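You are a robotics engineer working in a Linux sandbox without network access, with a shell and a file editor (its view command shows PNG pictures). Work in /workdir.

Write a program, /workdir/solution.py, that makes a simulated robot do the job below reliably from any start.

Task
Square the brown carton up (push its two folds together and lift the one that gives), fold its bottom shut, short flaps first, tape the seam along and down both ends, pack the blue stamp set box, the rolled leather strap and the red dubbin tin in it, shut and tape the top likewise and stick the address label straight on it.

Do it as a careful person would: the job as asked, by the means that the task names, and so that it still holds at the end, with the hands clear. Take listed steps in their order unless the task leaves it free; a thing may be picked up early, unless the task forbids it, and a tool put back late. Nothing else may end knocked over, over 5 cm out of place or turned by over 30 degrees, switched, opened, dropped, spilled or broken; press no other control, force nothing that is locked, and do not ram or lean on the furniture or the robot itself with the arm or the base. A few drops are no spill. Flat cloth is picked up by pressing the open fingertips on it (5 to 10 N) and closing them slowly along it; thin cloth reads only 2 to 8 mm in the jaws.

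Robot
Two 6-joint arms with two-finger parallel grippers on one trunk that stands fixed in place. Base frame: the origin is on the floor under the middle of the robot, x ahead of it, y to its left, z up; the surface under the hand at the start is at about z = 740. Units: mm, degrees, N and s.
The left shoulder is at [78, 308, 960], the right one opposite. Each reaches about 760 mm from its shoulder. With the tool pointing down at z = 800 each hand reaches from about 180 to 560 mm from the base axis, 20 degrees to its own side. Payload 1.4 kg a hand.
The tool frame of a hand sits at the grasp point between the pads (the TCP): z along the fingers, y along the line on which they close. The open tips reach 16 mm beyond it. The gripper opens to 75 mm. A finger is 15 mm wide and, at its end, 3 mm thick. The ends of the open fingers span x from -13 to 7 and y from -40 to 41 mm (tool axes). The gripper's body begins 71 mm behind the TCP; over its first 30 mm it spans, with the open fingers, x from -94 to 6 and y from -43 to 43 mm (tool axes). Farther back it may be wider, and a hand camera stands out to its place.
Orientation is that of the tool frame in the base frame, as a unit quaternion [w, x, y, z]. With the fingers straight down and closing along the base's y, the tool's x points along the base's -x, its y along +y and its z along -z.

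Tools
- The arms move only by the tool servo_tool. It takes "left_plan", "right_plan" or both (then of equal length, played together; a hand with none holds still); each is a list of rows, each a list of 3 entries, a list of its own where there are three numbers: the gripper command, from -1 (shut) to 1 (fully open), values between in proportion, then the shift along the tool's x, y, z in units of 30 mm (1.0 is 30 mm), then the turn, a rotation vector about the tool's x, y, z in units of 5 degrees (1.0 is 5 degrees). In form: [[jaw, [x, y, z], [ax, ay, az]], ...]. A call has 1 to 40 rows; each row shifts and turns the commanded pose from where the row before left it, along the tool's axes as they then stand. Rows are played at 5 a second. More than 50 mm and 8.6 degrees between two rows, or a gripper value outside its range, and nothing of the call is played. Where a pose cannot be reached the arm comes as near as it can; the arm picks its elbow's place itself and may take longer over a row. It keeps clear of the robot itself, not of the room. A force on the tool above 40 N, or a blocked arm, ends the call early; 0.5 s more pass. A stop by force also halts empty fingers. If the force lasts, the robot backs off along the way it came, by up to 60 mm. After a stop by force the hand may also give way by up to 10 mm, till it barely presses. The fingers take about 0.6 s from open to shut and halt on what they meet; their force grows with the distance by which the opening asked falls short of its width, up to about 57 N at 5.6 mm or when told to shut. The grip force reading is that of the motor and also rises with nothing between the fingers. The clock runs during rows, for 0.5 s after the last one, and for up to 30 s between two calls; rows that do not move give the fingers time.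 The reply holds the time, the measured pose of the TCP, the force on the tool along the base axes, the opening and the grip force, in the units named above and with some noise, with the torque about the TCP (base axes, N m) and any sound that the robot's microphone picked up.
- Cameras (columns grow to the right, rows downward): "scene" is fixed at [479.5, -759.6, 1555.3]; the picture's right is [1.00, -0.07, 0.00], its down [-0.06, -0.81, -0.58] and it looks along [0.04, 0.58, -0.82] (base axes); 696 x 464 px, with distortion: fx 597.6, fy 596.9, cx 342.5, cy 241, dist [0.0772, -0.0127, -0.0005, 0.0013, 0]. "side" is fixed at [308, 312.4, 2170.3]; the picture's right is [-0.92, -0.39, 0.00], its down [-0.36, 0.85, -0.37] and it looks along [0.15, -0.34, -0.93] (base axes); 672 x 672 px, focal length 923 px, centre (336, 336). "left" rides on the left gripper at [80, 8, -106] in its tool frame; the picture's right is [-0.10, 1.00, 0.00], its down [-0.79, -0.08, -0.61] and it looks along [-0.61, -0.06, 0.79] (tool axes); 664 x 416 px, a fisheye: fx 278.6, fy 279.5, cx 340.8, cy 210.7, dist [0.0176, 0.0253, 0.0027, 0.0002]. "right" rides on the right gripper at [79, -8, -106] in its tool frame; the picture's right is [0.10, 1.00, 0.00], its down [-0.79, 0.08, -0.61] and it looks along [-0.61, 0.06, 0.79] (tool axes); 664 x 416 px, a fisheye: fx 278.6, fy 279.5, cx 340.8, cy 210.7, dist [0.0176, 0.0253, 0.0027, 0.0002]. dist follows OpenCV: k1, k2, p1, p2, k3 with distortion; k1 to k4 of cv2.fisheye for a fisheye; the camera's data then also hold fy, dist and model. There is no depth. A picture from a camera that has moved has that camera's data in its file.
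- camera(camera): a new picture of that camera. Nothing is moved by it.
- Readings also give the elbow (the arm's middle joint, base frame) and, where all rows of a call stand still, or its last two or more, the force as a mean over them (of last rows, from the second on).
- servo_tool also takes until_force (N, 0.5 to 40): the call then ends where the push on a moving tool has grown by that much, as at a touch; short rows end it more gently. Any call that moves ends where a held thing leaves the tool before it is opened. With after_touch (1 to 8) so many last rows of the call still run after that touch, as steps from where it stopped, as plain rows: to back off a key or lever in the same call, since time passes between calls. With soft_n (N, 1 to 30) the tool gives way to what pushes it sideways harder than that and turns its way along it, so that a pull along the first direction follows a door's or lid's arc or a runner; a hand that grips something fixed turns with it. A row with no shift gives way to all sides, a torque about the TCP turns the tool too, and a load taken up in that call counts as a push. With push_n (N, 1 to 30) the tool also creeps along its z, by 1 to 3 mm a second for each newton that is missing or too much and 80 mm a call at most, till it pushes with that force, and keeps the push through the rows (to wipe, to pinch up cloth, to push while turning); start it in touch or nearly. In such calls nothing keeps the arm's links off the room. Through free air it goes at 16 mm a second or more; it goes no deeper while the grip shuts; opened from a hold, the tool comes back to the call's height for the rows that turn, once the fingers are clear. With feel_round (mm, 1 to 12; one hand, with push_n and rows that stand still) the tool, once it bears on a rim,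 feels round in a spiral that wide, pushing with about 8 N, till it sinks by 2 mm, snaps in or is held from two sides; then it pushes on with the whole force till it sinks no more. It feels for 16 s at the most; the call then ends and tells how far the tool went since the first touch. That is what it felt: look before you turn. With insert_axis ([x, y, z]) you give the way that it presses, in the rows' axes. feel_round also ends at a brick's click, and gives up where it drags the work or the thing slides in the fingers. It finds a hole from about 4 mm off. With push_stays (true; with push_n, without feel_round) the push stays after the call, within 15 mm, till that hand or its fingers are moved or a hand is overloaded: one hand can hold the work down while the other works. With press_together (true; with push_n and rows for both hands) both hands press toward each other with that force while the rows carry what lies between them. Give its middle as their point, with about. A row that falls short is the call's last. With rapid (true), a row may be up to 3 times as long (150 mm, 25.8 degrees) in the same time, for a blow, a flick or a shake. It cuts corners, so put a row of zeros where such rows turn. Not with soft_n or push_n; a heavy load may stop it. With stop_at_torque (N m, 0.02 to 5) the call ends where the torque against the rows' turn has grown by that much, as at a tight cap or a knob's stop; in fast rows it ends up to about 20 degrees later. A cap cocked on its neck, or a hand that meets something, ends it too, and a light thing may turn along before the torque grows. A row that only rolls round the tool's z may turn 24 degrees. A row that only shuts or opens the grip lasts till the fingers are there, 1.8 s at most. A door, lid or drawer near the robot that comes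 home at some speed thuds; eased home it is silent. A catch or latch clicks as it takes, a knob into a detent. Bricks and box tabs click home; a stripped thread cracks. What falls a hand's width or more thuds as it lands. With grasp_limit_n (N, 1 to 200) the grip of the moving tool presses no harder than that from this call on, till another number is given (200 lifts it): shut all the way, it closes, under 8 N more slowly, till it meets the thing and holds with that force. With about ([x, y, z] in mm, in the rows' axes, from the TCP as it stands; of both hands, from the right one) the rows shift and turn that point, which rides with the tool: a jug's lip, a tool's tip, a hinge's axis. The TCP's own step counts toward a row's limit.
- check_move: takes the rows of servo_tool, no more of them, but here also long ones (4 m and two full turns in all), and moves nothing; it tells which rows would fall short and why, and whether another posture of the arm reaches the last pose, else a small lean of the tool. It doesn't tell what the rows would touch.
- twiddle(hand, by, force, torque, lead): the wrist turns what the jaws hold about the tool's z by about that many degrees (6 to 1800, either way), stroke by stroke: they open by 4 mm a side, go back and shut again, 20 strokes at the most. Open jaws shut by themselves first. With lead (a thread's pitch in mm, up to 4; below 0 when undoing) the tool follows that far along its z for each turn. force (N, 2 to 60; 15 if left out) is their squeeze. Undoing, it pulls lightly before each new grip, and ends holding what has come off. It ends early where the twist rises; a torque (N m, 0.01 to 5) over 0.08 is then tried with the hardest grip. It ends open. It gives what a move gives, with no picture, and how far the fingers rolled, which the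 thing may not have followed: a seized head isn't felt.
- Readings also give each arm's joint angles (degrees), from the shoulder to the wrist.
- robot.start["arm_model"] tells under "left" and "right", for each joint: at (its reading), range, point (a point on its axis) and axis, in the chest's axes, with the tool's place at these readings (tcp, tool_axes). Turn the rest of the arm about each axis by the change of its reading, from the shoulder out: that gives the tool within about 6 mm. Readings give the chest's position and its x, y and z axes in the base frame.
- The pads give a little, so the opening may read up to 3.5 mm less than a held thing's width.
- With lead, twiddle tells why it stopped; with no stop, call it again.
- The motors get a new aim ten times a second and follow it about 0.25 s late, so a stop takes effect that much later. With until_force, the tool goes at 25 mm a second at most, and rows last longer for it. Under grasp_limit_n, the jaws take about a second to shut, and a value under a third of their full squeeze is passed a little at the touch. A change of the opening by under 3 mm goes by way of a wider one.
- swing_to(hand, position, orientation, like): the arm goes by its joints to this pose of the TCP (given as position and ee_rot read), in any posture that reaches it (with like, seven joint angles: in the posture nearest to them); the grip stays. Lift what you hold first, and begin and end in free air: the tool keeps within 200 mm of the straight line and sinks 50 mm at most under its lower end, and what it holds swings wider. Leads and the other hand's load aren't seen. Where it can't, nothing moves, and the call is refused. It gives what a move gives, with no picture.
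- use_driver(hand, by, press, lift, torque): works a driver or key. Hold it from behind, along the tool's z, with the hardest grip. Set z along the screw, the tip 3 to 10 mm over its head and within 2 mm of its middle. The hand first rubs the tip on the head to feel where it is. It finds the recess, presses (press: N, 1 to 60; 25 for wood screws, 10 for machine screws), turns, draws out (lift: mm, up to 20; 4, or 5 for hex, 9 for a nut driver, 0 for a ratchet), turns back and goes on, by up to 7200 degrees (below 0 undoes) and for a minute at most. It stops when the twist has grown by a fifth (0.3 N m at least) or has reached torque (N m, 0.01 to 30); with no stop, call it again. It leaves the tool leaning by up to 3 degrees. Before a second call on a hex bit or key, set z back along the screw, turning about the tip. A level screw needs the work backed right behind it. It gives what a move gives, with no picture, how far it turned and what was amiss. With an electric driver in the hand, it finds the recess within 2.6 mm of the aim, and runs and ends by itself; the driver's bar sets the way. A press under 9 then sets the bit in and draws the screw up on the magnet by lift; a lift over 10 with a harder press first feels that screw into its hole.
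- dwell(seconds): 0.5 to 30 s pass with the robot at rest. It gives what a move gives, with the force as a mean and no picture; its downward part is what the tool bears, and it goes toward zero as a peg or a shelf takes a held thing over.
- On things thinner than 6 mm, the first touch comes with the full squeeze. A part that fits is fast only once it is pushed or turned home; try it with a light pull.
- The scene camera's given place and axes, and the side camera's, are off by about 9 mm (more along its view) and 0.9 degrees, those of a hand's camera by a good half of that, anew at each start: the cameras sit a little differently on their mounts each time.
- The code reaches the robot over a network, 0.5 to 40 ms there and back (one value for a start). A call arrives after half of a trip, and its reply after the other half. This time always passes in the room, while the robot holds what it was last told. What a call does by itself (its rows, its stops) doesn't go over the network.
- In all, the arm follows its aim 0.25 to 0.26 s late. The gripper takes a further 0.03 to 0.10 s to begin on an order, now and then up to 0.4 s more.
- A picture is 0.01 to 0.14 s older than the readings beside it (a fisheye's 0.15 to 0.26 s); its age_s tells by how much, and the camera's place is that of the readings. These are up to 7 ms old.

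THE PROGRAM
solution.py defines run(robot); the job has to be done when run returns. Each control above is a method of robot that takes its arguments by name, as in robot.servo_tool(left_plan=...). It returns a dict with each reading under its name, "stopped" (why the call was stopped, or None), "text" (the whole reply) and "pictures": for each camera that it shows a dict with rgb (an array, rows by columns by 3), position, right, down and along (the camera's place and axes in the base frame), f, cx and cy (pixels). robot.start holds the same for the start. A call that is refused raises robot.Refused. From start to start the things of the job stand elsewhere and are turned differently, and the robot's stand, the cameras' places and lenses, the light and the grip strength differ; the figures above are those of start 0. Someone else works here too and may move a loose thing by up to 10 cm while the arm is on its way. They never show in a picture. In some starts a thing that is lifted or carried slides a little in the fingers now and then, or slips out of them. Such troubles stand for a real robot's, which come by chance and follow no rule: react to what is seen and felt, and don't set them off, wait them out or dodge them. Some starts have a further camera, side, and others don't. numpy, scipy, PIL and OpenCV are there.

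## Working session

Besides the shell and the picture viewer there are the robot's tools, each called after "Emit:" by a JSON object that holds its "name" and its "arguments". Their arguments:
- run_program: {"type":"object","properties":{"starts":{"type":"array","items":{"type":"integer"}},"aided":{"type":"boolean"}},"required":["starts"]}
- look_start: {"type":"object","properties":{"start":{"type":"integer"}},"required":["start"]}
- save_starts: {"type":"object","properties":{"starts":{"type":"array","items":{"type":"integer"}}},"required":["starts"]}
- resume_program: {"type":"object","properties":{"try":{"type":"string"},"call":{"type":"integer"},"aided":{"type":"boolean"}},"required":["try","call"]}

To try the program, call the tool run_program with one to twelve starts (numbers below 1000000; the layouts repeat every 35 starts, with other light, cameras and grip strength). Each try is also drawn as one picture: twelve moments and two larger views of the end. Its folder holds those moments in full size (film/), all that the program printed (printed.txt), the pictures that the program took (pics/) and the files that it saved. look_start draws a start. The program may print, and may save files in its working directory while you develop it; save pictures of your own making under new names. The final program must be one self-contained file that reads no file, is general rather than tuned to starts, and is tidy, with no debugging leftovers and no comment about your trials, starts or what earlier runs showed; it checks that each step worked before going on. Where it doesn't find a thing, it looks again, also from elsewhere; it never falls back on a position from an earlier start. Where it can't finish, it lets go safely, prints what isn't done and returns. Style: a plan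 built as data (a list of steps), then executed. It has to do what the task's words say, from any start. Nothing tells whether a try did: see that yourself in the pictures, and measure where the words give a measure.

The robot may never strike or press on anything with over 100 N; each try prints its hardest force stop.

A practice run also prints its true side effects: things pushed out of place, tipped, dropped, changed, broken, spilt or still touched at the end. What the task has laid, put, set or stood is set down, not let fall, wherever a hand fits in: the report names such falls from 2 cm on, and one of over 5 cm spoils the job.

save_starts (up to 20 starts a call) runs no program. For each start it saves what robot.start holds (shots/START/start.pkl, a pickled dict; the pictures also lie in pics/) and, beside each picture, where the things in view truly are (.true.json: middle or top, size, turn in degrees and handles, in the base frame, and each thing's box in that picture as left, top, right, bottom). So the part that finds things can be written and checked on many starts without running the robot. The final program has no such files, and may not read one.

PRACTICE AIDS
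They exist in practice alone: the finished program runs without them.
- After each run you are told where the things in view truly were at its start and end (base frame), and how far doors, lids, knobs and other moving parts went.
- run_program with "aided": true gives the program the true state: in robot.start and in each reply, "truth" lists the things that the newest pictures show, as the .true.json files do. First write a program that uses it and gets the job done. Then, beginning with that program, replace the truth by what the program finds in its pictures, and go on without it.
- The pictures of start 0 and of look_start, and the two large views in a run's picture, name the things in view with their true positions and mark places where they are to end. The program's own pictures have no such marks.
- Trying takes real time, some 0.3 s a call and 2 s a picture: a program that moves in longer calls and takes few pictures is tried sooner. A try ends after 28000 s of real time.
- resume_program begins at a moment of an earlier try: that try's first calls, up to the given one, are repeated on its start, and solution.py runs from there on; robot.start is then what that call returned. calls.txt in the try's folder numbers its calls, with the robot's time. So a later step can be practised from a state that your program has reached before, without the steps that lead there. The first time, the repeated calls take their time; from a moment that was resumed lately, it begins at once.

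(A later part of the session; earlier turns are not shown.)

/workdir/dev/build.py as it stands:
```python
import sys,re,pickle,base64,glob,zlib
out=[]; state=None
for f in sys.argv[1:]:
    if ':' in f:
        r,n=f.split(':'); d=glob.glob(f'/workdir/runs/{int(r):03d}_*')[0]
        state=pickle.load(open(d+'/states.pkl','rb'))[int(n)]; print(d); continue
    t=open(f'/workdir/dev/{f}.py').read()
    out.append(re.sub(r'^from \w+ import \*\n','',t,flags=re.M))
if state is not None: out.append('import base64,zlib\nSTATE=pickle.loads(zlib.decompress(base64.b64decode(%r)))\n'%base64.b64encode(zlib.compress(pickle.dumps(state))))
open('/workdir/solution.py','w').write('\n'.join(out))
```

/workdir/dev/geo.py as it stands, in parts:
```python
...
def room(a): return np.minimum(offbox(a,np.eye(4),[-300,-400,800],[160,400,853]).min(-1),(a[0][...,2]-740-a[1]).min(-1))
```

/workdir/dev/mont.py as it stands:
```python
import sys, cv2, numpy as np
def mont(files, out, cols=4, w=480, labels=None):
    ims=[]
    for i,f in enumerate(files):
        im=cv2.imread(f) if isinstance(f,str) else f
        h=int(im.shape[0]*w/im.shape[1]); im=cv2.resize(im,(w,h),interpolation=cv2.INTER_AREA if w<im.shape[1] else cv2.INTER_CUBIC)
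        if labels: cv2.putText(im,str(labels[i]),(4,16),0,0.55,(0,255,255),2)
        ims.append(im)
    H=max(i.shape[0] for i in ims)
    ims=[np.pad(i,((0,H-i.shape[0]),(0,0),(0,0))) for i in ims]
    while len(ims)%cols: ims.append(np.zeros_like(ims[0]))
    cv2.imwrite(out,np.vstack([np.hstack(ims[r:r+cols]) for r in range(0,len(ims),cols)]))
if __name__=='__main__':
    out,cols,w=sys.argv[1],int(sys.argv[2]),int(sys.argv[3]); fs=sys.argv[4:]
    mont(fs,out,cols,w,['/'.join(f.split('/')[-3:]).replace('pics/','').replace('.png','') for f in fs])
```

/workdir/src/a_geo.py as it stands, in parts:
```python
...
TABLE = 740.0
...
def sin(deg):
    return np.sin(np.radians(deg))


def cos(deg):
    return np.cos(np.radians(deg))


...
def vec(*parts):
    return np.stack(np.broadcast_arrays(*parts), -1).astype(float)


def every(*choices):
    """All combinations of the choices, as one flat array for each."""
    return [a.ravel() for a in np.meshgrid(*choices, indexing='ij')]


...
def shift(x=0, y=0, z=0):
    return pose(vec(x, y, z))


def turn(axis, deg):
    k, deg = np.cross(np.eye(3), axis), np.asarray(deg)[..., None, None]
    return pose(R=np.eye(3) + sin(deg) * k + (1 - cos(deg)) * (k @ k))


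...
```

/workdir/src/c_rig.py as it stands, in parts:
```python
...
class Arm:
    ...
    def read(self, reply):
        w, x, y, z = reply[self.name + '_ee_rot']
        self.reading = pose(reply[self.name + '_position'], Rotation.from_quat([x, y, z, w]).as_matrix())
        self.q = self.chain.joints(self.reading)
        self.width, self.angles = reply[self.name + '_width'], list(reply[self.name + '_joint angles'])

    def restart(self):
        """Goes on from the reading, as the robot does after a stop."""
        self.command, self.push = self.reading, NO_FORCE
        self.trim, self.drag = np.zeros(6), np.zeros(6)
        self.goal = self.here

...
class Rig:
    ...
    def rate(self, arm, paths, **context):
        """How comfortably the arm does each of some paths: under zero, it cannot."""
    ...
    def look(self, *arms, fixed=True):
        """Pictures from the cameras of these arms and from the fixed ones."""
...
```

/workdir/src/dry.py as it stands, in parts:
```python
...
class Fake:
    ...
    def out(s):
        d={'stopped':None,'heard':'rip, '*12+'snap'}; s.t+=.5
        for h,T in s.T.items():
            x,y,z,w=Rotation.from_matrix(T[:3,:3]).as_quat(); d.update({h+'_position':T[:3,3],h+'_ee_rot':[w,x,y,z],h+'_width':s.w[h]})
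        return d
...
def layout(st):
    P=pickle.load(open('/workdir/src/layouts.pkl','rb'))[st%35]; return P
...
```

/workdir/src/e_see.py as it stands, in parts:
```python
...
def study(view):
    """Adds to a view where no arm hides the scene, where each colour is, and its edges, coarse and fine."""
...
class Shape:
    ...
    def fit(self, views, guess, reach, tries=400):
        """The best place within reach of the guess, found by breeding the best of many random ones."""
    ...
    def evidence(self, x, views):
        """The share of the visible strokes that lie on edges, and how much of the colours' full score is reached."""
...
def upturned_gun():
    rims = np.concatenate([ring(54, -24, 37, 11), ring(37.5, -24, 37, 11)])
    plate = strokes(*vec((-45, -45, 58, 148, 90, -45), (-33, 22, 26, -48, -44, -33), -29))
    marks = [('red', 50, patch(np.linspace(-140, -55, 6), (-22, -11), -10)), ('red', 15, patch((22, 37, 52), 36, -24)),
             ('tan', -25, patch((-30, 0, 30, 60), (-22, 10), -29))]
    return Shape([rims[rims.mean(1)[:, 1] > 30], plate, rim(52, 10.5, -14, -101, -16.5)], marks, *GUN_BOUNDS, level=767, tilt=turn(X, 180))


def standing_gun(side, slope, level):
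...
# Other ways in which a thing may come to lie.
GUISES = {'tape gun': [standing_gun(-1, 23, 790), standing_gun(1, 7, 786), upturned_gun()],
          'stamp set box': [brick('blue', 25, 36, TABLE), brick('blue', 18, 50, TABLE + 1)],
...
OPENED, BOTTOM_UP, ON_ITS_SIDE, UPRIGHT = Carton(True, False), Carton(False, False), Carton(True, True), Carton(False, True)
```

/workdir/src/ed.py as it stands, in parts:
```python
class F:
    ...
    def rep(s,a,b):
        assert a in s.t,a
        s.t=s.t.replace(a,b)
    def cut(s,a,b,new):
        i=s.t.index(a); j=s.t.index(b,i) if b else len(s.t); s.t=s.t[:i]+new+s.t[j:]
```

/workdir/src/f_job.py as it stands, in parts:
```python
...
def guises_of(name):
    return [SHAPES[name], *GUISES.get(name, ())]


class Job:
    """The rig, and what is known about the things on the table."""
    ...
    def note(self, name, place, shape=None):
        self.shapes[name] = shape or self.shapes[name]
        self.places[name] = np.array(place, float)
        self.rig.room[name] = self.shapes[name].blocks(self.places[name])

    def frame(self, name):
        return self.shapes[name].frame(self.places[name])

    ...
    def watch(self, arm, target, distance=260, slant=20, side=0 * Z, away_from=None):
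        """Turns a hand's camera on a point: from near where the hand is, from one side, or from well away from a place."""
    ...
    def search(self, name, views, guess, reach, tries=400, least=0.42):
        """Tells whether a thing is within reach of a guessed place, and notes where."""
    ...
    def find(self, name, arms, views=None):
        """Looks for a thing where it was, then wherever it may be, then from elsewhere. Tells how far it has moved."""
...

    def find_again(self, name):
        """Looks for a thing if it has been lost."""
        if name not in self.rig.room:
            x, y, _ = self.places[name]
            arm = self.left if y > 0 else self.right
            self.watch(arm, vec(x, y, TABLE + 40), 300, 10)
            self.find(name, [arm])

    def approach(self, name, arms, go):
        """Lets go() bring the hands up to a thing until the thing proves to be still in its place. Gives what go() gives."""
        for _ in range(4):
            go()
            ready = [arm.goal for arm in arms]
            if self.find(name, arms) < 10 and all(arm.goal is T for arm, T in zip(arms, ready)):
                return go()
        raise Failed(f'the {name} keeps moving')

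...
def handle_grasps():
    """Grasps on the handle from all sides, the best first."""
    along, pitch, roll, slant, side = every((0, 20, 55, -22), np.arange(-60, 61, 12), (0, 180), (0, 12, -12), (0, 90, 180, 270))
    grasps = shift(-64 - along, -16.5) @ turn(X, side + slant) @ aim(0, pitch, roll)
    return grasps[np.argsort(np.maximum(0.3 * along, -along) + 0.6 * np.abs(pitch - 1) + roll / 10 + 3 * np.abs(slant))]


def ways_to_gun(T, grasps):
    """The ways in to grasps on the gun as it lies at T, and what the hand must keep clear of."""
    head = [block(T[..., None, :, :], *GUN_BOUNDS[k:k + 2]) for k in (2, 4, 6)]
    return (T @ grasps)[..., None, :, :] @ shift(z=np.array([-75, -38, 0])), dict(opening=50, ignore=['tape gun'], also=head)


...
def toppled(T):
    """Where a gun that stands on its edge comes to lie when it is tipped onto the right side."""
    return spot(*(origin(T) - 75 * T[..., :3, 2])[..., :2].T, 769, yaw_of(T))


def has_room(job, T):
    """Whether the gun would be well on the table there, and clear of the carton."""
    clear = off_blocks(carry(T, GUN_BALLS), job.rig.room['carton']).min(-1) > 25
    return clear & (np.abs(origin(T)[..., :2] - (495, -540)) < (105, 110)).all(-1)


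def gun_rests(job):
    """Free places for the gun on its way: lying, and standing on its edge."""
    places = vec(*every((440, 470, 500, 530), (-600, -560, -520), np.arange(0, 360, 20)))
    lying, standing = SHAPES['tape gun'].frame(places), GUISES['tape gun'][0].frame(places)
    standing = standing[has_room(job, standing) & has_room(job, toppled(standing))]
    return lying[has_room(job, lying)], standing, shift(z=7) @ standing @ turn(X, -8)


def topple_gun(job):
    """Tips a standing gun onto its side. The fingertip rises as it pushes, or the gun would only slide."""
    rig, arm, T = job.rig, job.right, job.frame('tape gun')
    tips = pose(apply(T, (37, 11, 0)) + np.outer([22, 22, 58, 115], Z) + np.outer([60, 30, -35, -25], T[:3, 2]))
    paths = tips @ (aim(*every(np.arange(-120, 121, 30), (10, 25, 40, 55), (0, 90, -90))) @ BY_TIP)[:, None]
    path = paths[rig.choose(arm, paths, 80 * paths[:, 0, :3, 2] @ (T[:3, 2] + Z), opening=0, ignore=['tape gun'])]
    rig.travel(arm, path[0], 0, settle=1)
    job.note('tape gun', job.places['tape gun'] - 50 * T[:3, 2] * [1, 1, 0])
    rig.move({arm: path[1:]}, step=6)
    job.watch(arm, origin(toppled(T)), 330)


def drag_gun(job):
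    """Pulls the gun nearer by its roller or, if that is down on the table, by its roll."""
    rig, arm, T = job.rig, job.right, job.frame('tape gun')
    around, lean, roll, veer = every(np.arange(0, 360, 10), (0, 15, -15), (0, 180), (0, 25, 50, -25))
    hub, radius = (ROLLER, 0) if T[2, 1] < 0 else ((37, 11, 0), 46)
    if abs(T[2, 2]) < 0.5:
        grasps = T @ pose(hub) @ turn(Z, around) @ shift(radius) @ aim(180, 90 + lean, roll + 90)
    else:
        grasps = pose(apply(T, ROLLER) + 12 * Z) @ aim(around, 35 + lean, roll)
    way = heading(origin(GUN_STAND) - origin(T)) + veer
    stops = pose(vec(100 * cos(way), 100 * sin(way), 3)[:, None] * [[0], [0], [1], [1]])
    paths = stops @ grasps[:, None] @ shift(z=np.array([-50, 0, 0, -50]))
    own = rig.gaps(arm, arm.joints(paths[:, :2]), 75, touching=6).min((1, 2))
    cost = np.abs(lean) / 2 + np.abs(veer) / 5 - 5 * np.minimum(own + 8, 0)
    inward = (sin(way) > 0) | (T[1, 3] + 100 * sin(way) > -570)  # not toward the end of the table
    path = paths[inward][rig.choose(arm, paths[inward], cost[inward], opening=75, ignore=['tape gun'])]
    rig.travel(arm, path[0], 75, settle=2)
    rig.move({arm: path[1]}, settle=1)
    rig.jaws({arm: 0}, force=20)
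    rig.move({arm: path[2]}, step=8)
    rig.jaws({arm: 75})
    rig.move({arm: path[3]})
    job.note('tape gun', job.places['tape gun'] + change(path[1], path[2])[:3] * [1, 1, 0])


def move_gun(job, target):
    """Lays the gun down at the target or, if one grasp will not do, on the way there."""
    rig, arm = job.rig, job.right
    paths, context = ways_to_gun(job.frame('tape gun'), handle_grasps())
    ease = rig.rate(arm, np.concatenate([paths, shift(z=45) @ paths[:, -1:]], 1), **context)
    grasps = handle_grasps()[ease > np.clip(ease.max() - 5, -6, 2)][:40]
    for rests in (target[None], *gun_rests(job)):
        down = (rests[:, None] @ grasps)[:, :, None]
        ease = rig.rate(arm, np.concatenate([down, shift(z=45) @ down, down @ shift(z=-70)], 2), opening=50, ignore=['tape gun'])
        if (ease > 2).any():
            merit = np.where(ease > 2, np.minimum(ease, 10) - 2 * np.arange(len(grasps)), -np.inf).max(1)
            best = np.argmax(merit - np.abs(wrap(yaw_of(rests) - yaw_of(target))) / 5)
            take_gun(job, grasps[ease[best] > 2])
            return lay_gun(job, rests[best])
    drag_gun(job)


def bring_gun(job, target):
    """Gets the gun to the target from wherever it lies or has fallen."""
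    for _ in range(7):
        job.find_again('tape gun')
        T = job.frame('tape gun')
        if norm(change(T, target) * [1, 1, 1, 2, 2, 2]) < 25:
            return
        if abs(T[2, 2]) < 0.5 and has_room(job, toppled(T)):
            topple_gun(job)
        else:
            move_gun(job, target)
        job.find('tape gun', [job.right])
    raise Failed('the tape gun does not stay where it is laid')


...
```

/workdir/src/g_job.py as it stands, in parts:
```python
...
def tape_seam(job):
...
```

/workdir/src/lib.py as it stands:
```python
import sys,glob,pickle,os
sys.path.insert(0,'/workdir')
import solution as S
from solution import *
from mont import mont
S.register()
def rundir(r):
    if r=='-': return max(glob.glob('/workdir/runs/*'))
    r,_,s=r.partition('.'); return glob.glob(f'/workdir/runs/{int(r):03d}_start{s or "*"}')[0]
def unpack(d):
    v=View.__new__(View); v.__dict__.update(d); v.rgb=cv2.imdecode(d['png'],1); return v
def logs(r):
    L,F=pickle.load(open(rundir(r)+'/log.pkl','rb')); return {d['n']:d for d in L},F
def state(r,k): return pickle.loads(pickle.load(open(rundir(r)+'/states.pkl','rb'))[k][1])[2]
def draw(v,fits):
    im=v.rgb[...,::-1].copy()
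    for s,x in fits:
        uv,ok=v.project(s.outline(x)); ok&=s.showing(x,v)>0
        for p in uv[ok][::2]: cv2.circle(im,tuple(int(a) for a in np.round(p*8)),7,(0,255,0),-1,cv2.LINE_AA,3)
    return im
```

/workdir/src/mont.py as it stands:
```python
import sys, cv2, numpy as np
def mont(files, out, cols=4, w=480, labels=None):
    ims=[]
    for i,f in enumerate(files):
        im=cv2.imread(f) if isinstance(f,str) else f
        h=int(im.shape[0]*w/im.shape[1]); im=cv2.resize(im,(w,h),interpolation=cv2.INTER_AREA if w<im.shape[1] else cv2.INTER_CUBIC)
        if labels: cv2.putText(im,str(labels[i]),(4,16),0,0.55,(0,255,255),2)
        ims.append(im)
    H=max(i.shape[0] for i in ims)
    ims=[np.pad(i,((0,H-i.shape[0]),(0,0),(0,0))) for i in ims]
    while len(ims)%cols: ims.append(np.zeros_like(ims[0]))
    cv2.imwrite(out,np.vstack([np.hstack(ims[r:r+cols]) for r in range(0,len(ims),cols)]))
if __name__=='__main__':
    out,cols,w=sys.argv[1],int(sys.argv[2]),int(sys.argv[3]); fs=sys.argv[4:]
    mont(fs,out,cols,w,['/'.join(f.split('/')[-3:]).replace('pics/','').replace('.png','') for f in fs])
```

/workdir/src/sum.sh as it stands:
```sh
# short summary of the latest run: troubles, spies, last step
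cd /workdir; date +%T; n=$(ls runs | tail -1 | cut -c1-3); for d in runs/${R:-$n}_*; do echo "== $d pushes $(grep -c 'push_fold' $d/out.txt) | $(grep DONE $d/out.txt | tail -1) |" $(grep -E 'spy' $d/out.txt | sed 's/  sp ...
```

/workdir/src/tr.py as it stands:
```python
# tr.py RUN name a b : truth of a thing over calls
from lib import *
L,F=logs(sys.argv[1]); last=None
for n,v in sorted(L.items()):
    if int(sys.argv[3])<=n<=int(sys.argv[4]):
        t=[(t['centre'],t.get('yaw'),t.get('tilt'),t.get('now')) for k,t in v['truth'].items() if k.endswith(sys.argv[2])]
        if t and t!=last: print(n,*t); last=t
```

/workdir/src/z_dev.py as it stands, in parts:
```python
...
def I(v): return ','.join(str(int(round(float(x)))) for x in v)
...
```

```bash
cd /workdir; sed -i "s/h+'_width':s.w\[h\]})/h+'_width':s.w[h],h+'_joint angles':[0]*7})/" src/dry.py
(timeout 280 python3 src/t_fall.py 0 30 > /tmp/f0 2>&1 & timeout 280 python3 src/t_fall.py 1 30 > /tmp/f1 2>&1; wait); cat /tmp/f0 /tmp/f1 | head -30 | tr -d "'"
```

```text
FAIL 1 664,-646,103 d nd has no room to work [drag_gun, choose]
FAIL 2 501,-423,-168 t m gun is not in the hand [move_gun, take]
FAIL 3 542,-421,15 d 473,-493 m gun is not in the hand [move_gun, take]
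FAIL 2 532,-464,9 d 454,-526 d 357,-549 d 456,-537 d 356,-543 d 456,-541 d 356,-541 d 456,-543  stay where it is laid [<module>]
FAIL 1 586,-509,-64 t m gun is not in the hand [move_gun, take]
FAIL 2 581,-563,140 t d 442,-581 m gun is not in the hand [move_gun, take]
FAIL 2 555,-493,-150 t d 492,-561 m gun is not in the hand [move_gun, take]
FAIL 1 689,-608,136 d 590,-593 d 491,-578 m gun is not in the hand [move_gun, take]
FAIL 3 514,-579,-126 d 415,-566 d 316,-553 m gun is not in the hand [move_gun, take]
FAIL 3 691,-611,-161 d 592,-595 d 494,-579 d 395,-563 d 491,-536 d 396,-568 d 491,-536 d 396,-568  stay where it is laid [<module>]
FAIL 2 572,-478,-108 d 483,-524 t m gun is not in the hand [move_gun, take]
FAIL 3 619,-521,103 d 521,-541 d 423,-561 d 326,-538 d 421,-570 d 326,-538 d 421,-570 d 326,-538  stay where it is laid [<module>]
FAIL 1 528,-461,154 m gun is not in the hand [move_gun, take]
FAIL 2 504,-421,173 t m gun is not in the hand [move_gun, take]
FAIL 3 730,-635,170 d 632,-614 d 534,-593 d 437,-571 d 339,-550 d 436,-528 d 345,-569 d 445,-561  stay where it is laid [<module>]
FAIL 3 504,-453,5 d 438,-528 m gun is not in the hand [move_gun, take]
FAIL 2 723,-660,123 d 627,-631 d 531,-603 t m gun is not in the hand [move_gun, take]
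FAIL 2 583,-551,168 t d 473,-590 m gun is not in the hand [move_gun, take]
FAIL 0 635,-602,-93 m gun is not in the hand [move_gun, take]
FAIL 0 554,-643,-76 m gun is not in the hand [move_gun, take]
FAIL 3 641,-514,111 d 543,-535 d 445,-556 d 348,-534 d 448,-539 d 348,-550 d 446,-532 d 349,-555  stay where it is laid [<module>]
FAIL 0 569,-556,115 d 469,-561 m gun is not in the hand [move_gun, take]
FAIL 3 588,-656,55 d 498,-611 m gun is not in the hand [move_gun, take]
FAIL 1 708,-662,-43 m gun is not in the hand [move_gun, take]
FAIL 1 574,-599,131 d 476,-579 m gun is not in the hand [move_gun, take]
FAIL 2 623,-577,178 d 523,-571 t d 439,-588 m gun is not in the hand [move_gun, take]
FAIL 3 576,-625,137 d 482,-592 m gun is not in the hand [move_gun, take]
FAIL 0 517,-530,88 m gun is not in the hand [move_gun, take]
FAIL 1 593,-661,81 m gun is not in the hand [move_gun, take]
FAIL 0 521,-561,134 m gun is not in the hand [move_gun, take]
```

```bash
cd /workdir; sed -i "s/^def jaws2(s,o,force=200): .*/def jaws2(s,o,force=200): jaws0(s,{a:50 if force==20 else 22 if traceback.extract_stack()[-2].name=='take_gun' else w for a,w in o.items()},force)/" src/dry_extra.py
cd src; cat > _e.py <<'EOF'
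from ed import *
with F('f_job') as f:
    f.cut("def gun_rests(job):","def topple_gun",'''def gun_rests(job):
    """Free places for the gun on its way, the best kind first: lying, standing on its edge, and upside down."""
    places = vec(*every((440, 470, 500, 530), (-600, -560, -520), np.arange(0, 360, 20)))
    lying, standing, _, upturned = (T[has_room(job, T)] for T in (shape.frame(places) for shape in guises_of('tape gun')))
    standing = standing[has_room(job, toppled(standing))]
    return lying, standing, shift(z=7) @ standing @ turn(X, -8), upturned


''')
EOF
cat ed.py; python3 _e.py; cd ..; sed -n '/^def gun_rests/,/^def topple_gun/p' src/f_job.py | tail -4; python3 src/build.py retry=1 trace=1-19
(timeout 280 python3 src/t_fall.py 0 30 > /tmp/f0 2>&1 & timeout 280 python3 src/t_fall.py 1 30 > /tmp/f1 2>&1; wait); cat /tmp/f0 /tmp/f1 | head -30 | tr -d "'"
```

```text
class F:
    def __init__(s,n): s.p=f'/workdir/src/{n}.py'
    def __enter__(s): s.t=open(s.p).read(); return s
    def __exit__(s,e,*a):
        if not e: open(s.p,'w').write(s.t)
    def rep(s,a,b):
        assert a in s.t,a
        s.t=s.t.replace(a,b)
    def cut(s,a,b,new):
        i=s.t.index(a); j=s.t.index(b,i) if b else len(s.t); s.t=s.t[:i]+new+s.t[j:]
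    return lying, standing, shift(z=7) @ standing @ turn(X, -8), upturned


def topple_gun(job):
FAIL 1 664,-646,103 d nd has no room to work [drag_gun, choose]
FAIL 2 532,-464,9 d 454,-526 d 357,-549 d 456,-537 d 356,-543 d 456,-541 d 356,-541 d 456,-543  stay where it is laid [<module>]
FAIL 3 691,-611,-161 d 592,-595 d 494,-579 m m m t m  stay where it is laid [<module>]
FAIL 3 730,-635,170 d 632,-614 d 534,-593 d 437,-571 m m t m  stay where it is laid [<module>]
26 of 30
ok 1 728,-637,162 d 631,-615 d 533,-593 t m m
FAIL 3 693,-623,-151 d nd has no room to work [drag_gun, choose]
FAIL 0 641,-673,62 d nd has no room to work [drag_gun, choose]
FAIL 0 601,-648,48 d nd has no room to work [drag_gun, choose]
FAIL 2 641,-428,82 d nd has no room to work [drag_gun, choose]
FAIL 2 717,-675,-71 d nd has no room to work [drag_gun, choose]
25 of 30
```

```bash
cd /workdir; cat > /tmp/t.py <<'EOF'
import sys; sys.argv=['x']; sys.path.insert(0,'/workdir/src')
exec(open('/workdir/src/dry.py').read().split("for st in [int")[0])
V=True
for g,p in ((1,(664,-646,103)),(3,(693,-623,-151)),(0,(641,-673,62)),(0,(601,-648,48)),(2,(641,-428,82)),(2,(717,-675,-71))):
    job=Job(Fake(1)); job.lay=layout(1); job.rig.worst={}
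    job.note('carton',np.r_[490,-230,25,0,52,88,52,88],BOTTOM_UP)
    job.note('tape gun',p,guises_of('tape gun')[g]); print(g,p)
    try: drag_gun(job)
    except Failed: pass
    paths, context = ways_to_gun(job.frame('tape gun'), handle_grasps()); print('   handle',round(job.rig.rate(job.right,paths,**context).max()))
EOF
python3 /tmp/t.py
```

```text
1 (664, -646, 103)
    best 2 -10 slack 25,20,29,26 gap 12,48,-10,-3 carton 
   handle -11
3 (693, -623, -151)
    best 388 -104 slack 33,0,56,69 gap 44,25,28,45 table 
   handle -28
0 (641, -673, 62)
    best 0 -121 slack -12,-12,-12,5 gap 55,20,30,58 table 
   handle -9
0 (601, -648, 48)
    best 0 -121 slack -12,-12,-12,20 gap 58,21,31,52 table 
   handle -9
2 (641, -428, 82)
    best 36 -121 slack -12,-12,14,11 gap -35,-39,-27,-38 carton 
   handle -13
2 (717, -675, -71)
    best 82 -121 slack -12,-12,-12,-12 gap 55,45,53,54 table 
   handle -12
```

```bash
cd /workdir/src; cat > _e.py <<'EOF'
from ed import *
with F('f_job') as f:
    f.rep("around, lean, roll, veer = every(np.arange(0, 360, 10), (0, 15, -15), (0, 180), (0, 25, 50, -25))","around, lean, roll, veer, length = every(np.arange(0, 360, 10), (0, 15, -15), (0, 180), (0, 15, 30, 50, -25), (100, 60))")
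    f.rep("vec(100 * cos(way), 100 * sin(way), 3)","vec(length * cos(way), length * sin(way), 3)")
    f.rep("np.abs(veer) / 5 - 5","np.abs(veer) / 5 - length / 3 - 5")
    f.rep("T[1, 3] + 100 * sin(way)","T[1, 3] + length * sin(way)")
    f.rep("ease.max() - 5, -6, 2)","ease.max() - 5, -10, 2)")
    f.rep("for _ in range(7):\n        job.find_again","for _ in range(10):\n        job.find_again")
EOF
python3 _e.py; cd ..; python3 src/build.py retry=1 trace=1-19
(timeout 280 python3 src/t_fall.py 0 30 > /tmp/f0 2>&1 & timeout 280 python3 src/t_fall.py 1 30 > /tmp/f1 2>&1; wait); cat /tmp/f0 /tmp/f1 | head -30 | tr -d "'"; python3 src/build.py retry=1 trace=1-19 from=101.1:5
```

```text
ok 1 664,-646,103 d 620,-606 m m
30 of 30
ok 1 728,-637,162 d 631,-615 d 533,-593 t m m
FAIL 3 693,-623,-151 d nd has no room to work [drag_gun, choose]
FAIL 0 641,-673,62 d nd has no room to work [drag_gun, choose]
FAIL 0 601,-648,48 d nd has no room to work [drag_gun, choose]
FAIL 2 641,-428,82 d nd has no room to work [drag_gun, choose]
FAIL 2 717,-675,-71 d nd has no room to work [drag_gun, choose]
25 of 30
resume 101_start1 190
```

Emit:
{"name": "resume_program", "arguments": {"try": "101_start1", "call": 190, "aided": true}}

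```text
start 1: the program ran to its end; ended at 357 s after 66 calls; force stops 0; side effects: none; picture: runs/102_start1/film.png
truly, at the start (base frame, mm): brown carton middle [424.0, -41.0, 742.0], turned -84.0 degrees; blue stamp set box middle [429.0, 225.0, 762.0], turned -90.0 degrees; brown carton inside top [380.0, -46.0, 828.0], turned -84.0 degrees; rolled leather strap middle [341.0, 268.0, 760.0], turned -90.0 degrees; red dubbin tin middle [341.0, 182.0, 764.0], turned -90.0 degrees; address label middle [537.0, 193.0, 815.0], turned -89.0 degrees; brown carton left bottom flap middle [331.0, -15.0, 749.0], turned to 0.0 degrees (shut 90.0, open 0.0); brown carton front bottom flap middle [331.0, -51.0, 742.0], turned to 0.0 degrees (shut 90.0, open 0.0); brown carton back bottom flap middle [348.0, -220.0, 752.0], turned to 0.0 degrees (shut 90.0, open 0.0); brown carton left wall middle [421.0, -7.0, 749.0], turned to 2.0 degrees (shut 90.0, open 0.0); brown carton right bottom flap middle [355.0, -254.0, 745.0], turned to -0.0 degrees (shut 90.0, open 0.0); brown carton back wall middle [441.0, -211.0, 752.0], turned to 178.0 degrees (shut 90.0, open 0.0); brown carton right wall middle [445.0, -246.0, 745.0], turned to 2.0 degrees (shut 90.0, open 0.0); brown carton left top flap middle [510.0, 2.0, 749.0], turned to 0.0 degrees (shut 90.0, open 0.0); brown carton front top flap middle [518.0, -32.0, 742.0], turned to 0.0 degrees (shut 90.0, open 0.0); brown carton back top flap middle [535.0, -201.0, 752.0], turned to 0.0 degrees (shut 90.0, open 0.0)
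truly, at the end (base frame, mm): brown carton middle [391.0, -292.0, 876.0], turned -58.0 degrees; blue stamp set box middle [429.0, 225.0, 762.0], turned -90.0 degrees; brown carton inside top [465.0, -246.0, 921.0], turned -58.0 degrees; rolled leather strap middle [341.0, 268.0, 760.0], turned -90.0 degrees; red dubbin tin middle [341.0, 182.0, 764.0], turned -90.0 degrees; address label middle [537.0, 193.0, 815.0], turned -89.0 degrees; brown carton front bottom flap middle [421.0, -274.0, 953.0], turned to 52.9 degrees (shut 90.0, open 0.0); brown carton right bottom flap middle [510.0, -315.0, 924.0], turned to 88.9 degrees (shut 90.0, open 0.0); brown carton front top flap middle [393.0, -291.0, 783.0], turned to 1.8 degrees (shut 90.0, open 0.0); brown carton right wall middle [531.0, -353.0, 876.0], turned to 87.8 degrees (shut 90.0, open 0.0); brown carton left bottom flap middle [424.0, -183.0, 924.0], turned to 88.9 degrees (shut 90.0, open 0.0); prize tray middle [383.0, 225.0, 746.0], turned -90.0 degrees; brown carton back bottom flap middle [513.0, -224.0, 953.0], turned to 53.0 degrees (shut 90.0, open 0.0); brown carton right top flap middle [530.0, -352.0, 787.0], turned to 1.4 degrees (shut 90.0, open 0.0); brown carton left wall middle [403.0, -145.0, 876.0], turned to 87.8 degrees (shut 90.0, open 0.0); brown carton back wall middle [542.0, -206.0, 876.0], turned to 92.2 degrees (shut 90.0, open 0.0)
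truly, parts that move: brown carton left bottom flap turns from 90 (shut) to 0 (open) degrees: 0 at the start, 0 to 93.4 on the way, 88.9 at the end; brown carton front bottom flap turns from 90 (shut) to 0 (open) degrees: 0 at the start, 0 to 90.3 on the way, 52.9 at the end; brown carton back bottom flap turns from 90 (shut) to 0 (open) degrees: 0 at the start, 0 to 90.3 on the way, 53 at the end; brown carton left wall turns from 90 (shut) to 0 (open) degrees: 2 at the start, 2 to 135 on the way, 87.8 at the end; brown carton right bottom flap turns from 90 (shut) to 0 (open) degrees: -0 at the start, -0 to 100.4 on the way, 88.9 at the end; brown carton back wall turns from 90 (shut) to 0 (open) degrees: 178 at the start, 45 to 178 on the way, 92.2 at the end; brown carton right wall turns from 90 (shut) to 0 (open) degrees: 2 at the start, 2 to 135 on the way, 87.8 at the end; brown carton left top flap turns from 90 (shut) to 0 (open) degrees: 0 at the start, 0 to 0 on the way, 0 at the end
```

```bash
cd /workdir; T=14 sh src/sum.sh; grep "see.*tape gun" runs/102*/out.txt | grep -v NO | cut -c1-70 | head -14
```

```text
07:51:20
== runs/102_start1 pushes 0 |  |
10:    214 STOP stopped in row 1 (right hand): the held thing left the tool; the commanded pose is now the measured one
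12:Could not tape the bottom: the move was stopped: stopped in row 1 (right hand): the held thing left the tool; the commanded pose is now the measure
15:  see 227 tape gun 578,-463,112 ev 4,-35 2,-34 13,-34 0,-99 NO
16:  see 227 tape gun 621,-544,106 ev 0,38 4,8 5,-18 0,-1 NO
18:Could not tape the bottom: the right hand has no room to work.
21:Could not tape the bottom: the right hand has no room to work.
24:Could not tape the bottom: the right hand has no room to work.
27:Could not tape the bottom: the right hand has no room to work.
30:FAIL 251 Failed('gave up') ['require:26']
  see 201 tape gun 405,-568,42 ev 86,98 
  see 227 tape gun 599,-672,31 ev 33,68 44,-34 17,-23 75,30 
```

```bash
cd /workdir/src; cat > _e.py <<'EOF'
from ed import *
with F('f_job') as f:
    f.cut("    def find_again(self, name):","    def approach",'''    def find_again(self, name):
        """Looks for a thing if it has been lost, and then straight at where it seems to be, for how it lies."""
        if name not in self.rig.room:
            arm = self.left if self.places[name][1] > 0 else self.right
            self.watch(arm, np.r_[self.places[name][:2], TABLE + 40], 300, 10)
            self.find(name, [arm])
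            self.watch(arm, np.r_[self.places[name][:2], TABLE + 40], 300, 10)
            self.search(name, [study(v) for v in self.rig.look(arm)], self.places[name], (90, 90, 180), 3000)

''')
EOF
python3 _e.py; cd ..; python3 src/tr.py 102.1 "gun" 200 400 | head -5; python3 src/build.py retry=1 trace=1-19 from=101.1:5
```

```text
200 ([398.0, -569.0, 769.0], 42.0, 0, None)
212 ([596.0, -461.0, 998.0], 122.0, 90, None)
225 ([667.0, -690.0, 781.0], 86.0, 90, None)
resume 101_start1 190
```

Emit:
{"name": "resume_program", "arguments": {"try": "101_start1", "call": 190, "aided": true}}

```text
start 1: the program ran to its end; ended at 960 s after 498 calls; force stops 0; side effects: none; picture: runs/103_start1/film.png
truly, at the start (base frame, mm): brown carton middle [424.0, -41.0, 742.0], turned -84.0 degrees; blue stamp set box middle [429.0, 225.0, 762.0], turned -90.0 degrees; brown carton inside top [380.0, -46.0, 828.0], turned -84.0 degrees; rolled leather strap middle [341.0, 268.0, 760.0], turned -90.0 degrees; red dubbin tin middle [341.0, 182.0, 764.0], turned -90.0 degrees; address label middle [537.0, 193.0, 815.0], turned -89.0 degrees; brown carton left bottom flap middle [331.0, -15.0, 749.0], turned to 0.0 degrees (shut 90.0, open 0.0); brown carton front bottom flap middle [331.0, -51.0, 742.0], turned to 0.0 degrees (shut 90.0, open 0.0); brown carton back bottom flap middle [348.0, -220.0, 752.0], turned to 0.0 degrees (shut 90.0, open 0.0); brown carton left wall middle [421.0, -7.0, 749.0], turned to 2.0 degrees (shut 90.0, open 0.0); brown carton right bottom flap middle [355.0, -254.0, 745.0], turned to -0.0 degrees (shut 90.0, open 0.0); brown carton back wall middle [441.0, -211.0, 752.0], turned to 178.0 degrees (shut 90.0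, open 0.0); brown carton right wall middle [445.0, -246.0, 745.0], turned to 2.0 degrees (shut 90.0, open 0.0); brown carton left top flap middle [510.0, 2.0, 749.0], turned to 0.0 degrees (shut 90.0, open 0.0); brown carton front top flap middle [518.0, -32.0, 742.0], turned to 0.0 degrees (shut 90.0, open 0.0); brown carton back top flap middle [535.0, -201.0, 752.0], turned to 0.0 degrees (shut 90.0, open 0.0)
truly, at the end (base frame, mm): brown carton middle [509.0, -164.0, 792.0], turned -64.0 degrees; address label middle [469.0, -185.0, 845.0], turned -155.0 degrees; brown carton back top flap middle [393.0, -222.0, 843.0], turned to 89.9 degrees (shut 90.0, open 0.0); brown carton back wall middle [354.0, -241.0, 792.0], turned to 90.7 degrees (shut 90.0, open 0.0); brown carton right top flap middle [466.0, -274.0, 839.0], turned to 90.0 degrees (shut 90.0, open 0.0); red tape gun middle [473.0, -452.0, 769.0], turned 10.0 degrees; brown carton right wall middle [485.0, -312.0, 792.0], turned to 89.3 degrees (shut 90.0, open 0.0); prize tray middle [383.0, 225.0, 746.0], turned -90.0 degrees; brown carton front top flap middle [471.0, -183.0, 843.0], turned to 90.3 degrees (shut 90.0, open 0.0); brown carton left top flap middle [398.0, -132.0, 839.0], turned to 90.0 degrees (shut 90.0, open 0.0); label feeder middle [563.0, 194.0, 777.0], turned -89.0 degrees; brown carton left wall middle [378.0, -93.0, 792.0], turned to 89.3 degrees (shut 90.0, open 0.0)
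truly, parts that move: brown carton left bottom flap turns from 90 (shut) to 0 (open) degrees: 0 at the start, 0 to 90 on the way, 89.7 at the end; brown carton front bottom flap turns from 90 (shut) to 0 (open) degrees: 0 at the start, 0 to 90.3 on the way, 90 at the end; brown carton back bottom flap turns from 90 (shut) to 0 (open) degrees: 0 at the start, 0 to 90.3 on the way, 90 at the end; brown carton left wall turns from 90 (shut) to 0 (open) degrees: 2 at the start, 2 to 89.3 on the way, 89.3 at the end; brown carton right bottom flap turns from 90 (shut) to 0 (open) degrees: -0 at the start, -0 to 90 on the way, 89.7 at the end; brown carton back wall turns from 90 (shut) to 0 (open) degrees: 178 at the start, 90.7 to 178 on the way, 90.7 at the end; brown carton right wall turns from 90 (shut) to 0 (open) degrees: 2 at the start, 2 to 89.3 on the way, 89.3 at the end; brown carton left top flap turns from 90 (shut) to 0 (open) degrees: 0 at the start, 0 to 93.8 on the way, 90 at the end
```

```bash
cd /workdir; T=14 sh src/sum.sh; grep "see.*tape gun" runs/103*/out.txt | grep -v NO | cut -c1-70 | head -14
```

```text
08:09:38
== runs/103_start1 pushes 0 | DONE 19 take the hands clear call 688 t=960 | rips 12 0; tape 1,1,1,1,1,1 1,1,1,1,1,1; p 174; p 77; p 40; rips 13 0; tape 1,1,1,1,1,1 1,1,1,1,1,1; label 0.97 -3,-3,1,0,0,0;
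154:    487 STOP stopped in row 1 (left hand): the held thing left the tool; the commanded pose is now the measured one
  see 201 tape gun 405,-568,42 ev 87,98 
  see 522 tape gun 409,-566,41 ev 87,98 
  see 667 tape gun 407,-567,41 ev 88,98 
  see 684 tape gun 480,-451,10 ev 92,98 
```

```bash
cd /workdir; cat > /tmp/t.py <<'EOF'
import sys; sys.path.insert(0,'/workdir/src')
from lib import *
job=state('101.1',5)
for run,ns in (('101.1',(248,263,268)),('102.1',(225,))):
  L,F=logs(run)
  for n in ns:
    v=[study(unpack(L[n]))]
    out=[]
    for sl in (23,30,36,42,48):
        s=standing_gun(-1,sl,794-37*sin(sl)+11*cos(sl))
        x=s.fit(v,(590,-690,100) if run[2]=='1' else (660,-680,90),(40,40,20),800); out.append(f'{sl}:{I(x)}:{I(np.array(s.evidence(x,v))*100)}')
    print(n,*out)
EOF
python3 /tmp/t.py
```

```text
248 23:576,-689,80:15,72 30:580,-704,89:20,95 36:590,-701,105:54,96 42:592,-700,105:50,95 48:611,-710,111:17,79
263 23:590,-703,104:71,89 30:564,-685,111:14,76 36:588,-703,102:52,96 42:591,-699,106:58,84 48:594,-703,97:50,80
268 23:560,-651,101:22,49 30:572,-679,101:30,55 36:592,-706,100:41,67 42:588,-698,103:61,50 48:582,-730,112:24,73
225 23:664,-654,84:0,30 30:662,-654,84:0,30 36:661,-652,83:0,30 42:661,-644,84:0,30 48:684,-648,81:0,30
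```

```bash
cd /workdir/src; cat > _e.py <<'EOF'
from ed import *
with F('e_see') as f:
    f.rep("standing_gun(1, 7, 786), upturned_gun()],","upturned_gun(), standing_gun(1, 7, 786), standing_gun(-1, 38, 780)],")
with F('f_job') as f:
    f.rep("lying, standing, _, upturned = (T[has_room(job, T)] for T in (shape.frame(places) for shape in guises_of('tape gun')))",
          "lying, standing, upturned = (T[has_room(job, T)] for T in (shape.frame(places) for shape in guises_of('tape gun')[:3]))")
EOF
python3 _e.py; cat > x_fall.py <<'EOF'
def exp(job):
    if not hasattr(job, 'once'):
        job.once = 1
        for a in job.rig.arms: a.restart(); a.adrift = True; a.opening = a.width
        job.places['tape gun'] = np.array([595., -461, 121]); del job.rig.room['tape gun']
    tape_seam(job)
EOF
cd ..; sed -n '30,36p' runs/102_start1/calls.txt | cut -c1-90; sed -n 12,15p runs/102_start1/out.txt | cut -c1-60; grep -n "^ *22[0-6]" runs/102_start1/calls.txt | cut -c1-70; python3 src/build.py retry=1 trace=1-19 from=101.1:5 exp=fall
```

```text
30 31.1 s camera
31 32.8 s servo_tool
32 33.8 s dwell
33 33.9 s camera
34 33.9 s camera
35 36.8 s servo_tool
36 37.8 s dwell
Could not tape the bottom: the move was stopped: stopped in 
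    216 withdraw r e1,-2,1,0,-1,0 F-4,2,-1 w0/40 
    220 withdraw l e-4,3,-12,3,2,0 F-3,3,-1 w75/0 
  see 227 tape gun 578,-463,112 ev 4,-35 2,-34 13,-34 0,-99 
220:220 304.0 s servo_tool
221:221 304.7 s swing_to
222:222 308.7 s servo_tool
223:223 311.4 s servo_tool
224:224 312.5 s dwell
225:225 312.5 s camera
226:226 312.5 s camera
resume 101_start1 190
```

Emit:
{"name": "resume_program", "arguments": {"try": "102_start1", "call": 222, "aided": true}}

```text
start 1: the program ran to its end; ended at 554 s after 151 calls; force stops 0; side effects: prize tape gun on the floor; picture: runs/104_start1/film.png
truly, at the start (base frame, mm): brown carton middle [424.0, -41.0, 742.0], turned -84.0 degrees; blue stamp set box middle [429.0, 225.0, 762.0], turned -90.0 degrees; brown carton inside top [380.0, -46.0, 828.0], turned -84.0 degrees; rolled leather strap middle [341.0, 268.0, 760.0], turned -90.0 degrees; red dubbin tin middle [341.0, 182.0, 764.0], turned -90.0 degrees; address label middle [537.0, 193.0, 815.0], turned -89.0 degrees; brown carton left bottom flap middle [331.0, -15.0, 749.0], turned to 0.0 degrees (shut 90.0, open 0.0); brown carton front bottom flap middle [331.0, -51.0, 742.0], turned to 0.0 degrees (shut 90.0, open 0.0); brown carton back bottom flap middle [348.0, -220.0, 752.0], turned to 0.0 degrees (shut 90.0, open 0.0); brown carton left wall middle [421.0, -7.0, 749.0], turned to 2.0 degrees (shut 90.0, open 0.0); brown carton right bottom flap middle [355.0, -254.0, 745.0], turned to -0.0 degrees (shut 90.0, open 0.0); brown carton back wall middle [441.0, -211.0, 752.0], turned to 178.0 degrees (shut 90.0, open 0.0); brown carton right wall middle [445.0, -246.0, 745.0], turned to 2.0 degrees (shut 90.0, open 0.0);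 brown carton left top flap middle [510.0, 2.0, 749.0], turned to 0.0 degrees (shut 90.0, open 0.0); brown carton front top flap middle [518.0, -32.0, 742.0], turned to 0.0 degrees (shut 90.0, open 0.0); brown carton back top flap middle [535.0, -201.0, 752.0], turned to 0.0 degrees (shut 90.0, open 0.0)
truly, at the end (base frame, mm): brown carton middle [387.0, -289.0, 876.0], turned -59.0 degrees; blue stamp set box middle [429.0, 225.0, 762.0], turned -90.0 degrees; brown carton inside top [461.0, -244.0, 921.0], turned -59.0 degrees; rolled leather strap middle [341.0, 268.0, 760.0], turned -90.0 degrees; red dubbin tin middle [341.0, 182.0, 764.0], turned -90.0 degrees; address label middle [537.0, 193.0, 815.0], turned -89.0 degrees; brown carton front bottom flap middle [416.0, -271.0, 953.0], turned to 52.8 degrees (shut 90.0, open 0.0); brown carton right bottom flap middle [504.0, -314.0, 924.0], turned to 88.8 degrees (shut 90.0, open 0.0); brown carton front top flap middle [388.0, -288.0, 783.0], turned to 1.5 degrees (shut 90.0, open 0.0); brown carton right wall middle [525.0, -351.0, 876.0], turned to 88.1 degrees (shut 90.0, open 0.0); brown carton left bottom flap middle [421.0, -180.0, 924.0], turned to 88.8 degrees (shut 90.0, open 0.0); prize tray middle [383.0, 225.0, 746.0], turned -90.0 degrees; brown carton back bottom flap middle [509.0, -222.0, 953.0], turned to 52.9 degrees (shut 90.0, open 0.0); brown carton right top flap middle [525.0, -351.0, 787.0], turned to -0.0 degrees (shut 90.0, open 0.0); brown carton left wall middle [400.0, -142.0, 876.0], turned to 88.1 degrees (shut 90.0, open 0.0); brown carton back wall middle [539.0, -204.0, 876.0], turned to 91.9 degrees (shut 90.0, open 0.0)
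truly, parts that move: brown carton left bottom flap turns from 90 (shut) to 0 (open) degrees: 0 at the start, 0 to 90 on the way, 88.8 at the end; brown carton front bottom flap turns from 90 (shut) to 0 (open) degrees: 0 at the start, 0 to 90.3 on the way, 52.8 at the end; brown carton back bottom flap turns from 90 (shut) to 0 (open) degrees: 0 at the start, 0 to 90.3 on the way, 52.9 at the end; brown carton left wall turns from 90 (shut) to 0 (open) degrees: 2 at the start, 2 to 88.1 on the way, 88.1 at the end; brown carton right bottom flap turns from 90 (shut) to 0 (open) degrees: -0 at the start, -0 to 90 on the way, 88.8 at the end; brown carton back wall turns from 90 (shut) to 0 (open) degrees: 178 at the start, 91.9 to 178 on the way, 91.9 at the end; brown carton right wall turns from 90 (shut) to 0 (open) degrees: 2 at the start, 2 to 88.1 on the way, 88.1 at the end; brown carton left top flap turns from 90 (shut) to 0 (open) degrees: 0 at the start, 0 to 0 on the way, -0 at the end
```

```bash
cd /workdir; T=14 sh src/sum.sh; grep -E "see.*tape gun|drag|topple" runs/104*/out.txt | grep -v NO | cut -c1-70 | head -24;  python3 src/tr.py 104.1 "gun" 0 400 | head
```

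```text
08:18:39
== runs/104_start1 pushes 0 |  |
1:    192 heard thud
2:  see 196 tape gun 585,-477,113 ev 2,-35 7,-35 0,-95 16,-35 8,-35 NO
3:  see 196 tape gun 551,-556,107 ev 0,-28 3,-30 24,-46 0,-31 0,-31 NO
4:  see 196 tape gun 491,-760,-163 ev 20,30 43,-34 67,30 0,-31 44,-34 NO
5:  see 201 tape gun 580,-461,116 ev 3,-36 10,-35 6,-65 15,-35 16,-35 NO
6:  see 201 tape gun 450,-598,74 ev 0,-30 0,-63 5,-33 NO
7:  see 201 tape gun 526,-729,-4 ev 14,30 53,-30 50,30 39,-38 40,-35 NO
8:  see 206 tape gun 585,-480,113 ev 2,-35 5,-34 5,-74 14,-34 8,-34 NO
9:  see 206 tape gun 561,-601,128 ev 0,30 5,-31 0,-20 0,-31 4,-27 NO
10:  see 206 tape gun 422,-767,171 ev 0,30 44,-34 75,30 0,-31 50,-34 NO
11:  see 211 tape gun 576,-450,118 ev 2,-35 10,-35 4,-66 15,-35 13,-35 NO
12:  see 211 tape gun 455,-602,79 ev 0,-33 0,-39 0,-31 NO
13:  see 211 tape gun 631,-739,1 ev 0,30 45,-28 8,30 41,-36 40,-35 NO
14:Could not exp: the tape gun is nowhere to be seen.
```

```bash
cd /workdir; sed -n 1,121p src/a_geo.py | grep -v '^$'; sed -n 1,77p src/g_job.py
```

```text
"""Squares up a flat carton, shuts and tapes its bottom, packs it, shuts and tapes its top and labels it.
Units are mm, degrees and N. Poses are 4 x 4 matrices in the base frame; the helpers take whole arrays of them.
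"""
import re
from contextlib import suppress
import cv2
import numpy as np
from scipy.optimize import least_squares
from scipy.sparse.csgraph import shortest_path
from scipy.spatial.transform import Rotation
# ---------------------------------------------------------------------------------------------------- geometry
X, Y, Z = np.eye(3)
TABLE = 740.0
class Failed(Exception):
    """A step did not go as it should."""
def require(condition, complaint):
    if not condition:
        raise Failed(complaint)
def sin(deg):
    return np.sin(np.radians(deg))
def cos(deg):
    return np.cos(np.radians(deg))
def wrap(deg, period=360):
    return (deg + period / 2) % period - period / 2
def heading(v):
    return np.degrees(np.arctan2(v[..., 1], v[..., 0]))
def norm(v):
    return np.sqrt((v * v).sum(-1))
def unit(v):
    return v / (norm(v)[..., None] + 1e-12)
def vec(*parts):
    return np.stack(np.broadcast_arrays(*parts), -1).astype(float)
def every(*choices):
    """All combinations of the choices, as one flat array for each."""
    return [a.ravel() for a in np.meshgrid(*choices, indexing='ij')]
def pose(p=(0, 0, 0), R=np.eye(3)):
    T = np.zeros(np.broadcast_shapes(np.shape(p)[:-1], np.shape(R)[:-2]) + (4, 4))
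    T[..., :3, :3], T[..., :3, 3], T[..., 3, 3] = R, p, 1
    return T
def shift(x=0, y=0, z=0):
    return pose(vec(x, y, z))
def turn(axis, deg):
    k, deg = np.cross(np.eye(3), axis), np.asarray(deg)[..., None, None]
    return pose(R=np.eye(3) + sin(deg) * k + (1 - cos(deg)) * (k @ k))
def spot(x, y, z, yaw=0):
    return shift(x, y, z) @ turn(Z, yaw)
def origin(T):
    return T[..., :3, 3]
def yaw_of(T):
    return heading(T[..., :3, 0])
def inv(T):
    return np.linalg.inv(T)
def apply(T, p):
    """One point, or rows of points, carried by one pose or by many."""
    p = np.asarray(p, float)
    if p.ndim == 1:
        return T[..., :3, :3] @ p + origin(T)
    return p @ np.swapaxes(T[..., :3, :3], -1, -2) + origin(T)[..., None, :]
def nudge(T, x):
    """T shifted by x[:3] and turned about its own origin by the rotation vector x[3:]."""
    return pose(origin(T) + x[..., :3], Rotation.from_rotvec(np.radians(x[..., 3:])).as_matrix() @ T[:3, :3])
def change(A, B):
    """The nudge that takes A to B."""
    return np.r_[origin(B) - origin(A), np.degrees(Rotation.from_matrix(B[:3, :3] @ A[:3, :3].T).as_rotvec())]
def aim(yaw=0, pitch=0, roll=0):
    """Tool axes that point down, tipped by pitch toward the heading yaw, and rolled."""
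    return turn(Z, yaw) @ turn(Y, 180 - np.asarray(pitch)) @ turn(Z, roll)
def carry(T, balls):
    """Balls (x, y, z, radius) carried by poses."""
    p = apply(T, balls[:, :3])
    return np.concatenate([p, np.broadcast_to(balls[:, 3:], p.shape[:-1] + (1,))], -1)
from f_job import *
# ------------------------------------------------------------------------------------------ folding and taping


def on_flap(box, side, fold, depth, along, hand, force):
    """The pose and the push of a hand whose fingertip bears on an upper flap, or is 12 mm off it without force."""
    flap = turn(Z, 90 * side) @ shift((WIDE, LONG)[side % 2], along, HINGES[side]) @ turn(Y, -fold)
    return box @ pose(apply(flap, (3 if force else 15, 0, depth))) @ hand, (-force * (box @ flap)[:3, 0], origin(inv(hand)))


def press(job, touches, **options):
    job.rig.move({arm: T for arm, (T, _) in touches.items()}, {arm: push for arm, (_, push) in touches.items()}, **options)


def fold_shut(job, place):
    """Folds the short flaps, then the long ones, and leaves the left hand holding them down.

    The left jaws straddle the far flap: one finger keeps the left flap down while both bend the far flap over it.
    """
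    rig, left, right = job.rig, job.left, job.right
    put_carton(job, job.shapes['carton'], place)
    box = slant = None

    def fork(fold, force, across=21, opening=75):
        return on_flap(box, LEFT, fold, 47, -across, aim(-90, 71) @ shift(-5, opening / 2 + 2, -15), force)

    def tip(fold, force, yaw, pitch):
        return on_flap(box, RIGHT, fold, 54, 30, aim(yaw + 0.17 * fold, pitch + 0.11 * fold, 6) @ BY_TIP, force)

    def shorts(fold, force):
        return {left: fork(fold, force), right: tip(fold, force, *slant)}

    def near(fold, force):
        return on_flap(box, NEAR, fold, 64, -28, aim(18, 62 - 0.3 * fold, 38) @ BY_TIP, force)

    def astride(fold, force):
        return on_flap(box, FAR, fold, 50, 76, aim(-90, 74 - 0.2 * fold) @ shift(-3, -39, -15), force)

    def folded(*folds):
        job.note('carton', np.r_[job.places['carton'][:3], 0, folds])

    def come():
        nonlocal box, slant
        box, slants = job.frame('carton'), vec(*every((28, 22, 16, 10), (48, 54, 60, 66)))
        ways = np.stack([tip(fold, force, *slants.T)[0] for fold, force in ((-18, 0), (0, 0), (30, 1), (60, 1), (94, 1))], 1)
        context = dict(ignore=['carton'], also=rig.room['carton'][4:7:2], opening=0, other=NOTHING)
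        slant = slants[rig.choose(right, ways, norm(slants - slants[0]) / 3, **context)]
        for (arm, (T, _)), opening in zip(shorts(-18, 0).items(), (75, 0)):
            rig.travel(arm, T, opening)
    job.approach('carton', rig.arms, come)
    press(job, shorts(0, 0), settle=1)
    for fold, force in ((0, 0.2), (18, 4.5), (37, 5.5), (56, 5.5), (75, 5.5), (94, 4.5)):
        press(job, shorts(fold, force), step=6, settle=fold > 0)
    require(max(left.above, right.above) < 8, 'the short flaps are not down')
    press(job, {left: fork(94, 3.5, WIDE - 7, 10)}, openings={left: 10}, rows=9)
    hinge = box @ shift(WIDE, 0, HINGES[FAR])
    rig.move({left: hinge @ turn(Y, -np.linspace(12, 48, 4)) @ inv(hinge) @ left.goal})
    folded(42, 90, 0, 90)
    rig.move({right: shift(z=22) @ right.goal}, {right: NO_FORCE})
    rig.travel(right, pose(-20 * box[:3, 0]) @ near(0, 0)[0])
    for fold, force in ((0, 0.2), (18, 4.5), (37, 6), (56, 6.5), (74, 7), (90, 12)):
        press(job, {right: near(fold, force), left: (left.goal, (-force * cos(fold) * box[:3, 0] - 3.5 * Z, left.push[1]))}, step=6)
    require(right.above < 9, 'the near flap is not down')
    rig.move({left: shift(z=16) @ left.goal}, {left: NO_FORCE}, openings={left: 36})
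    rig.move({left: left.goal @ shift(z=-110)}, step=20)
    folded(20, 90, 90, 90)
    job.search('carton', [study(v) for v in rig.look(left, right)], job.places['carton'], (28, 22, 14, 0, 25, 0, 0, 0), least=0.28)
    box, rest = job.frame('carton'), job.places['carton'][4 + FAR]
    rig.travel(left, astride(rest, 0)[0] @ shift(z=-70), 75)
    for fold, force in ((rest, 0), (rest + 18, 5), (62, 8), (77, 8), (90, 12)):
        press(job, {left: astride(fold, force)}, step=7)
    rig.move({right: shift(z=30) @ right.goal}, {right: NO_FORCE, left: -13 * Z})
    folded(90, 90, 90, 90)
    require(left.above < 9, 'the long flaps are not down')


# The roller's way: place along the seam, height over the top, the gun's lean, and its push along and up.
```

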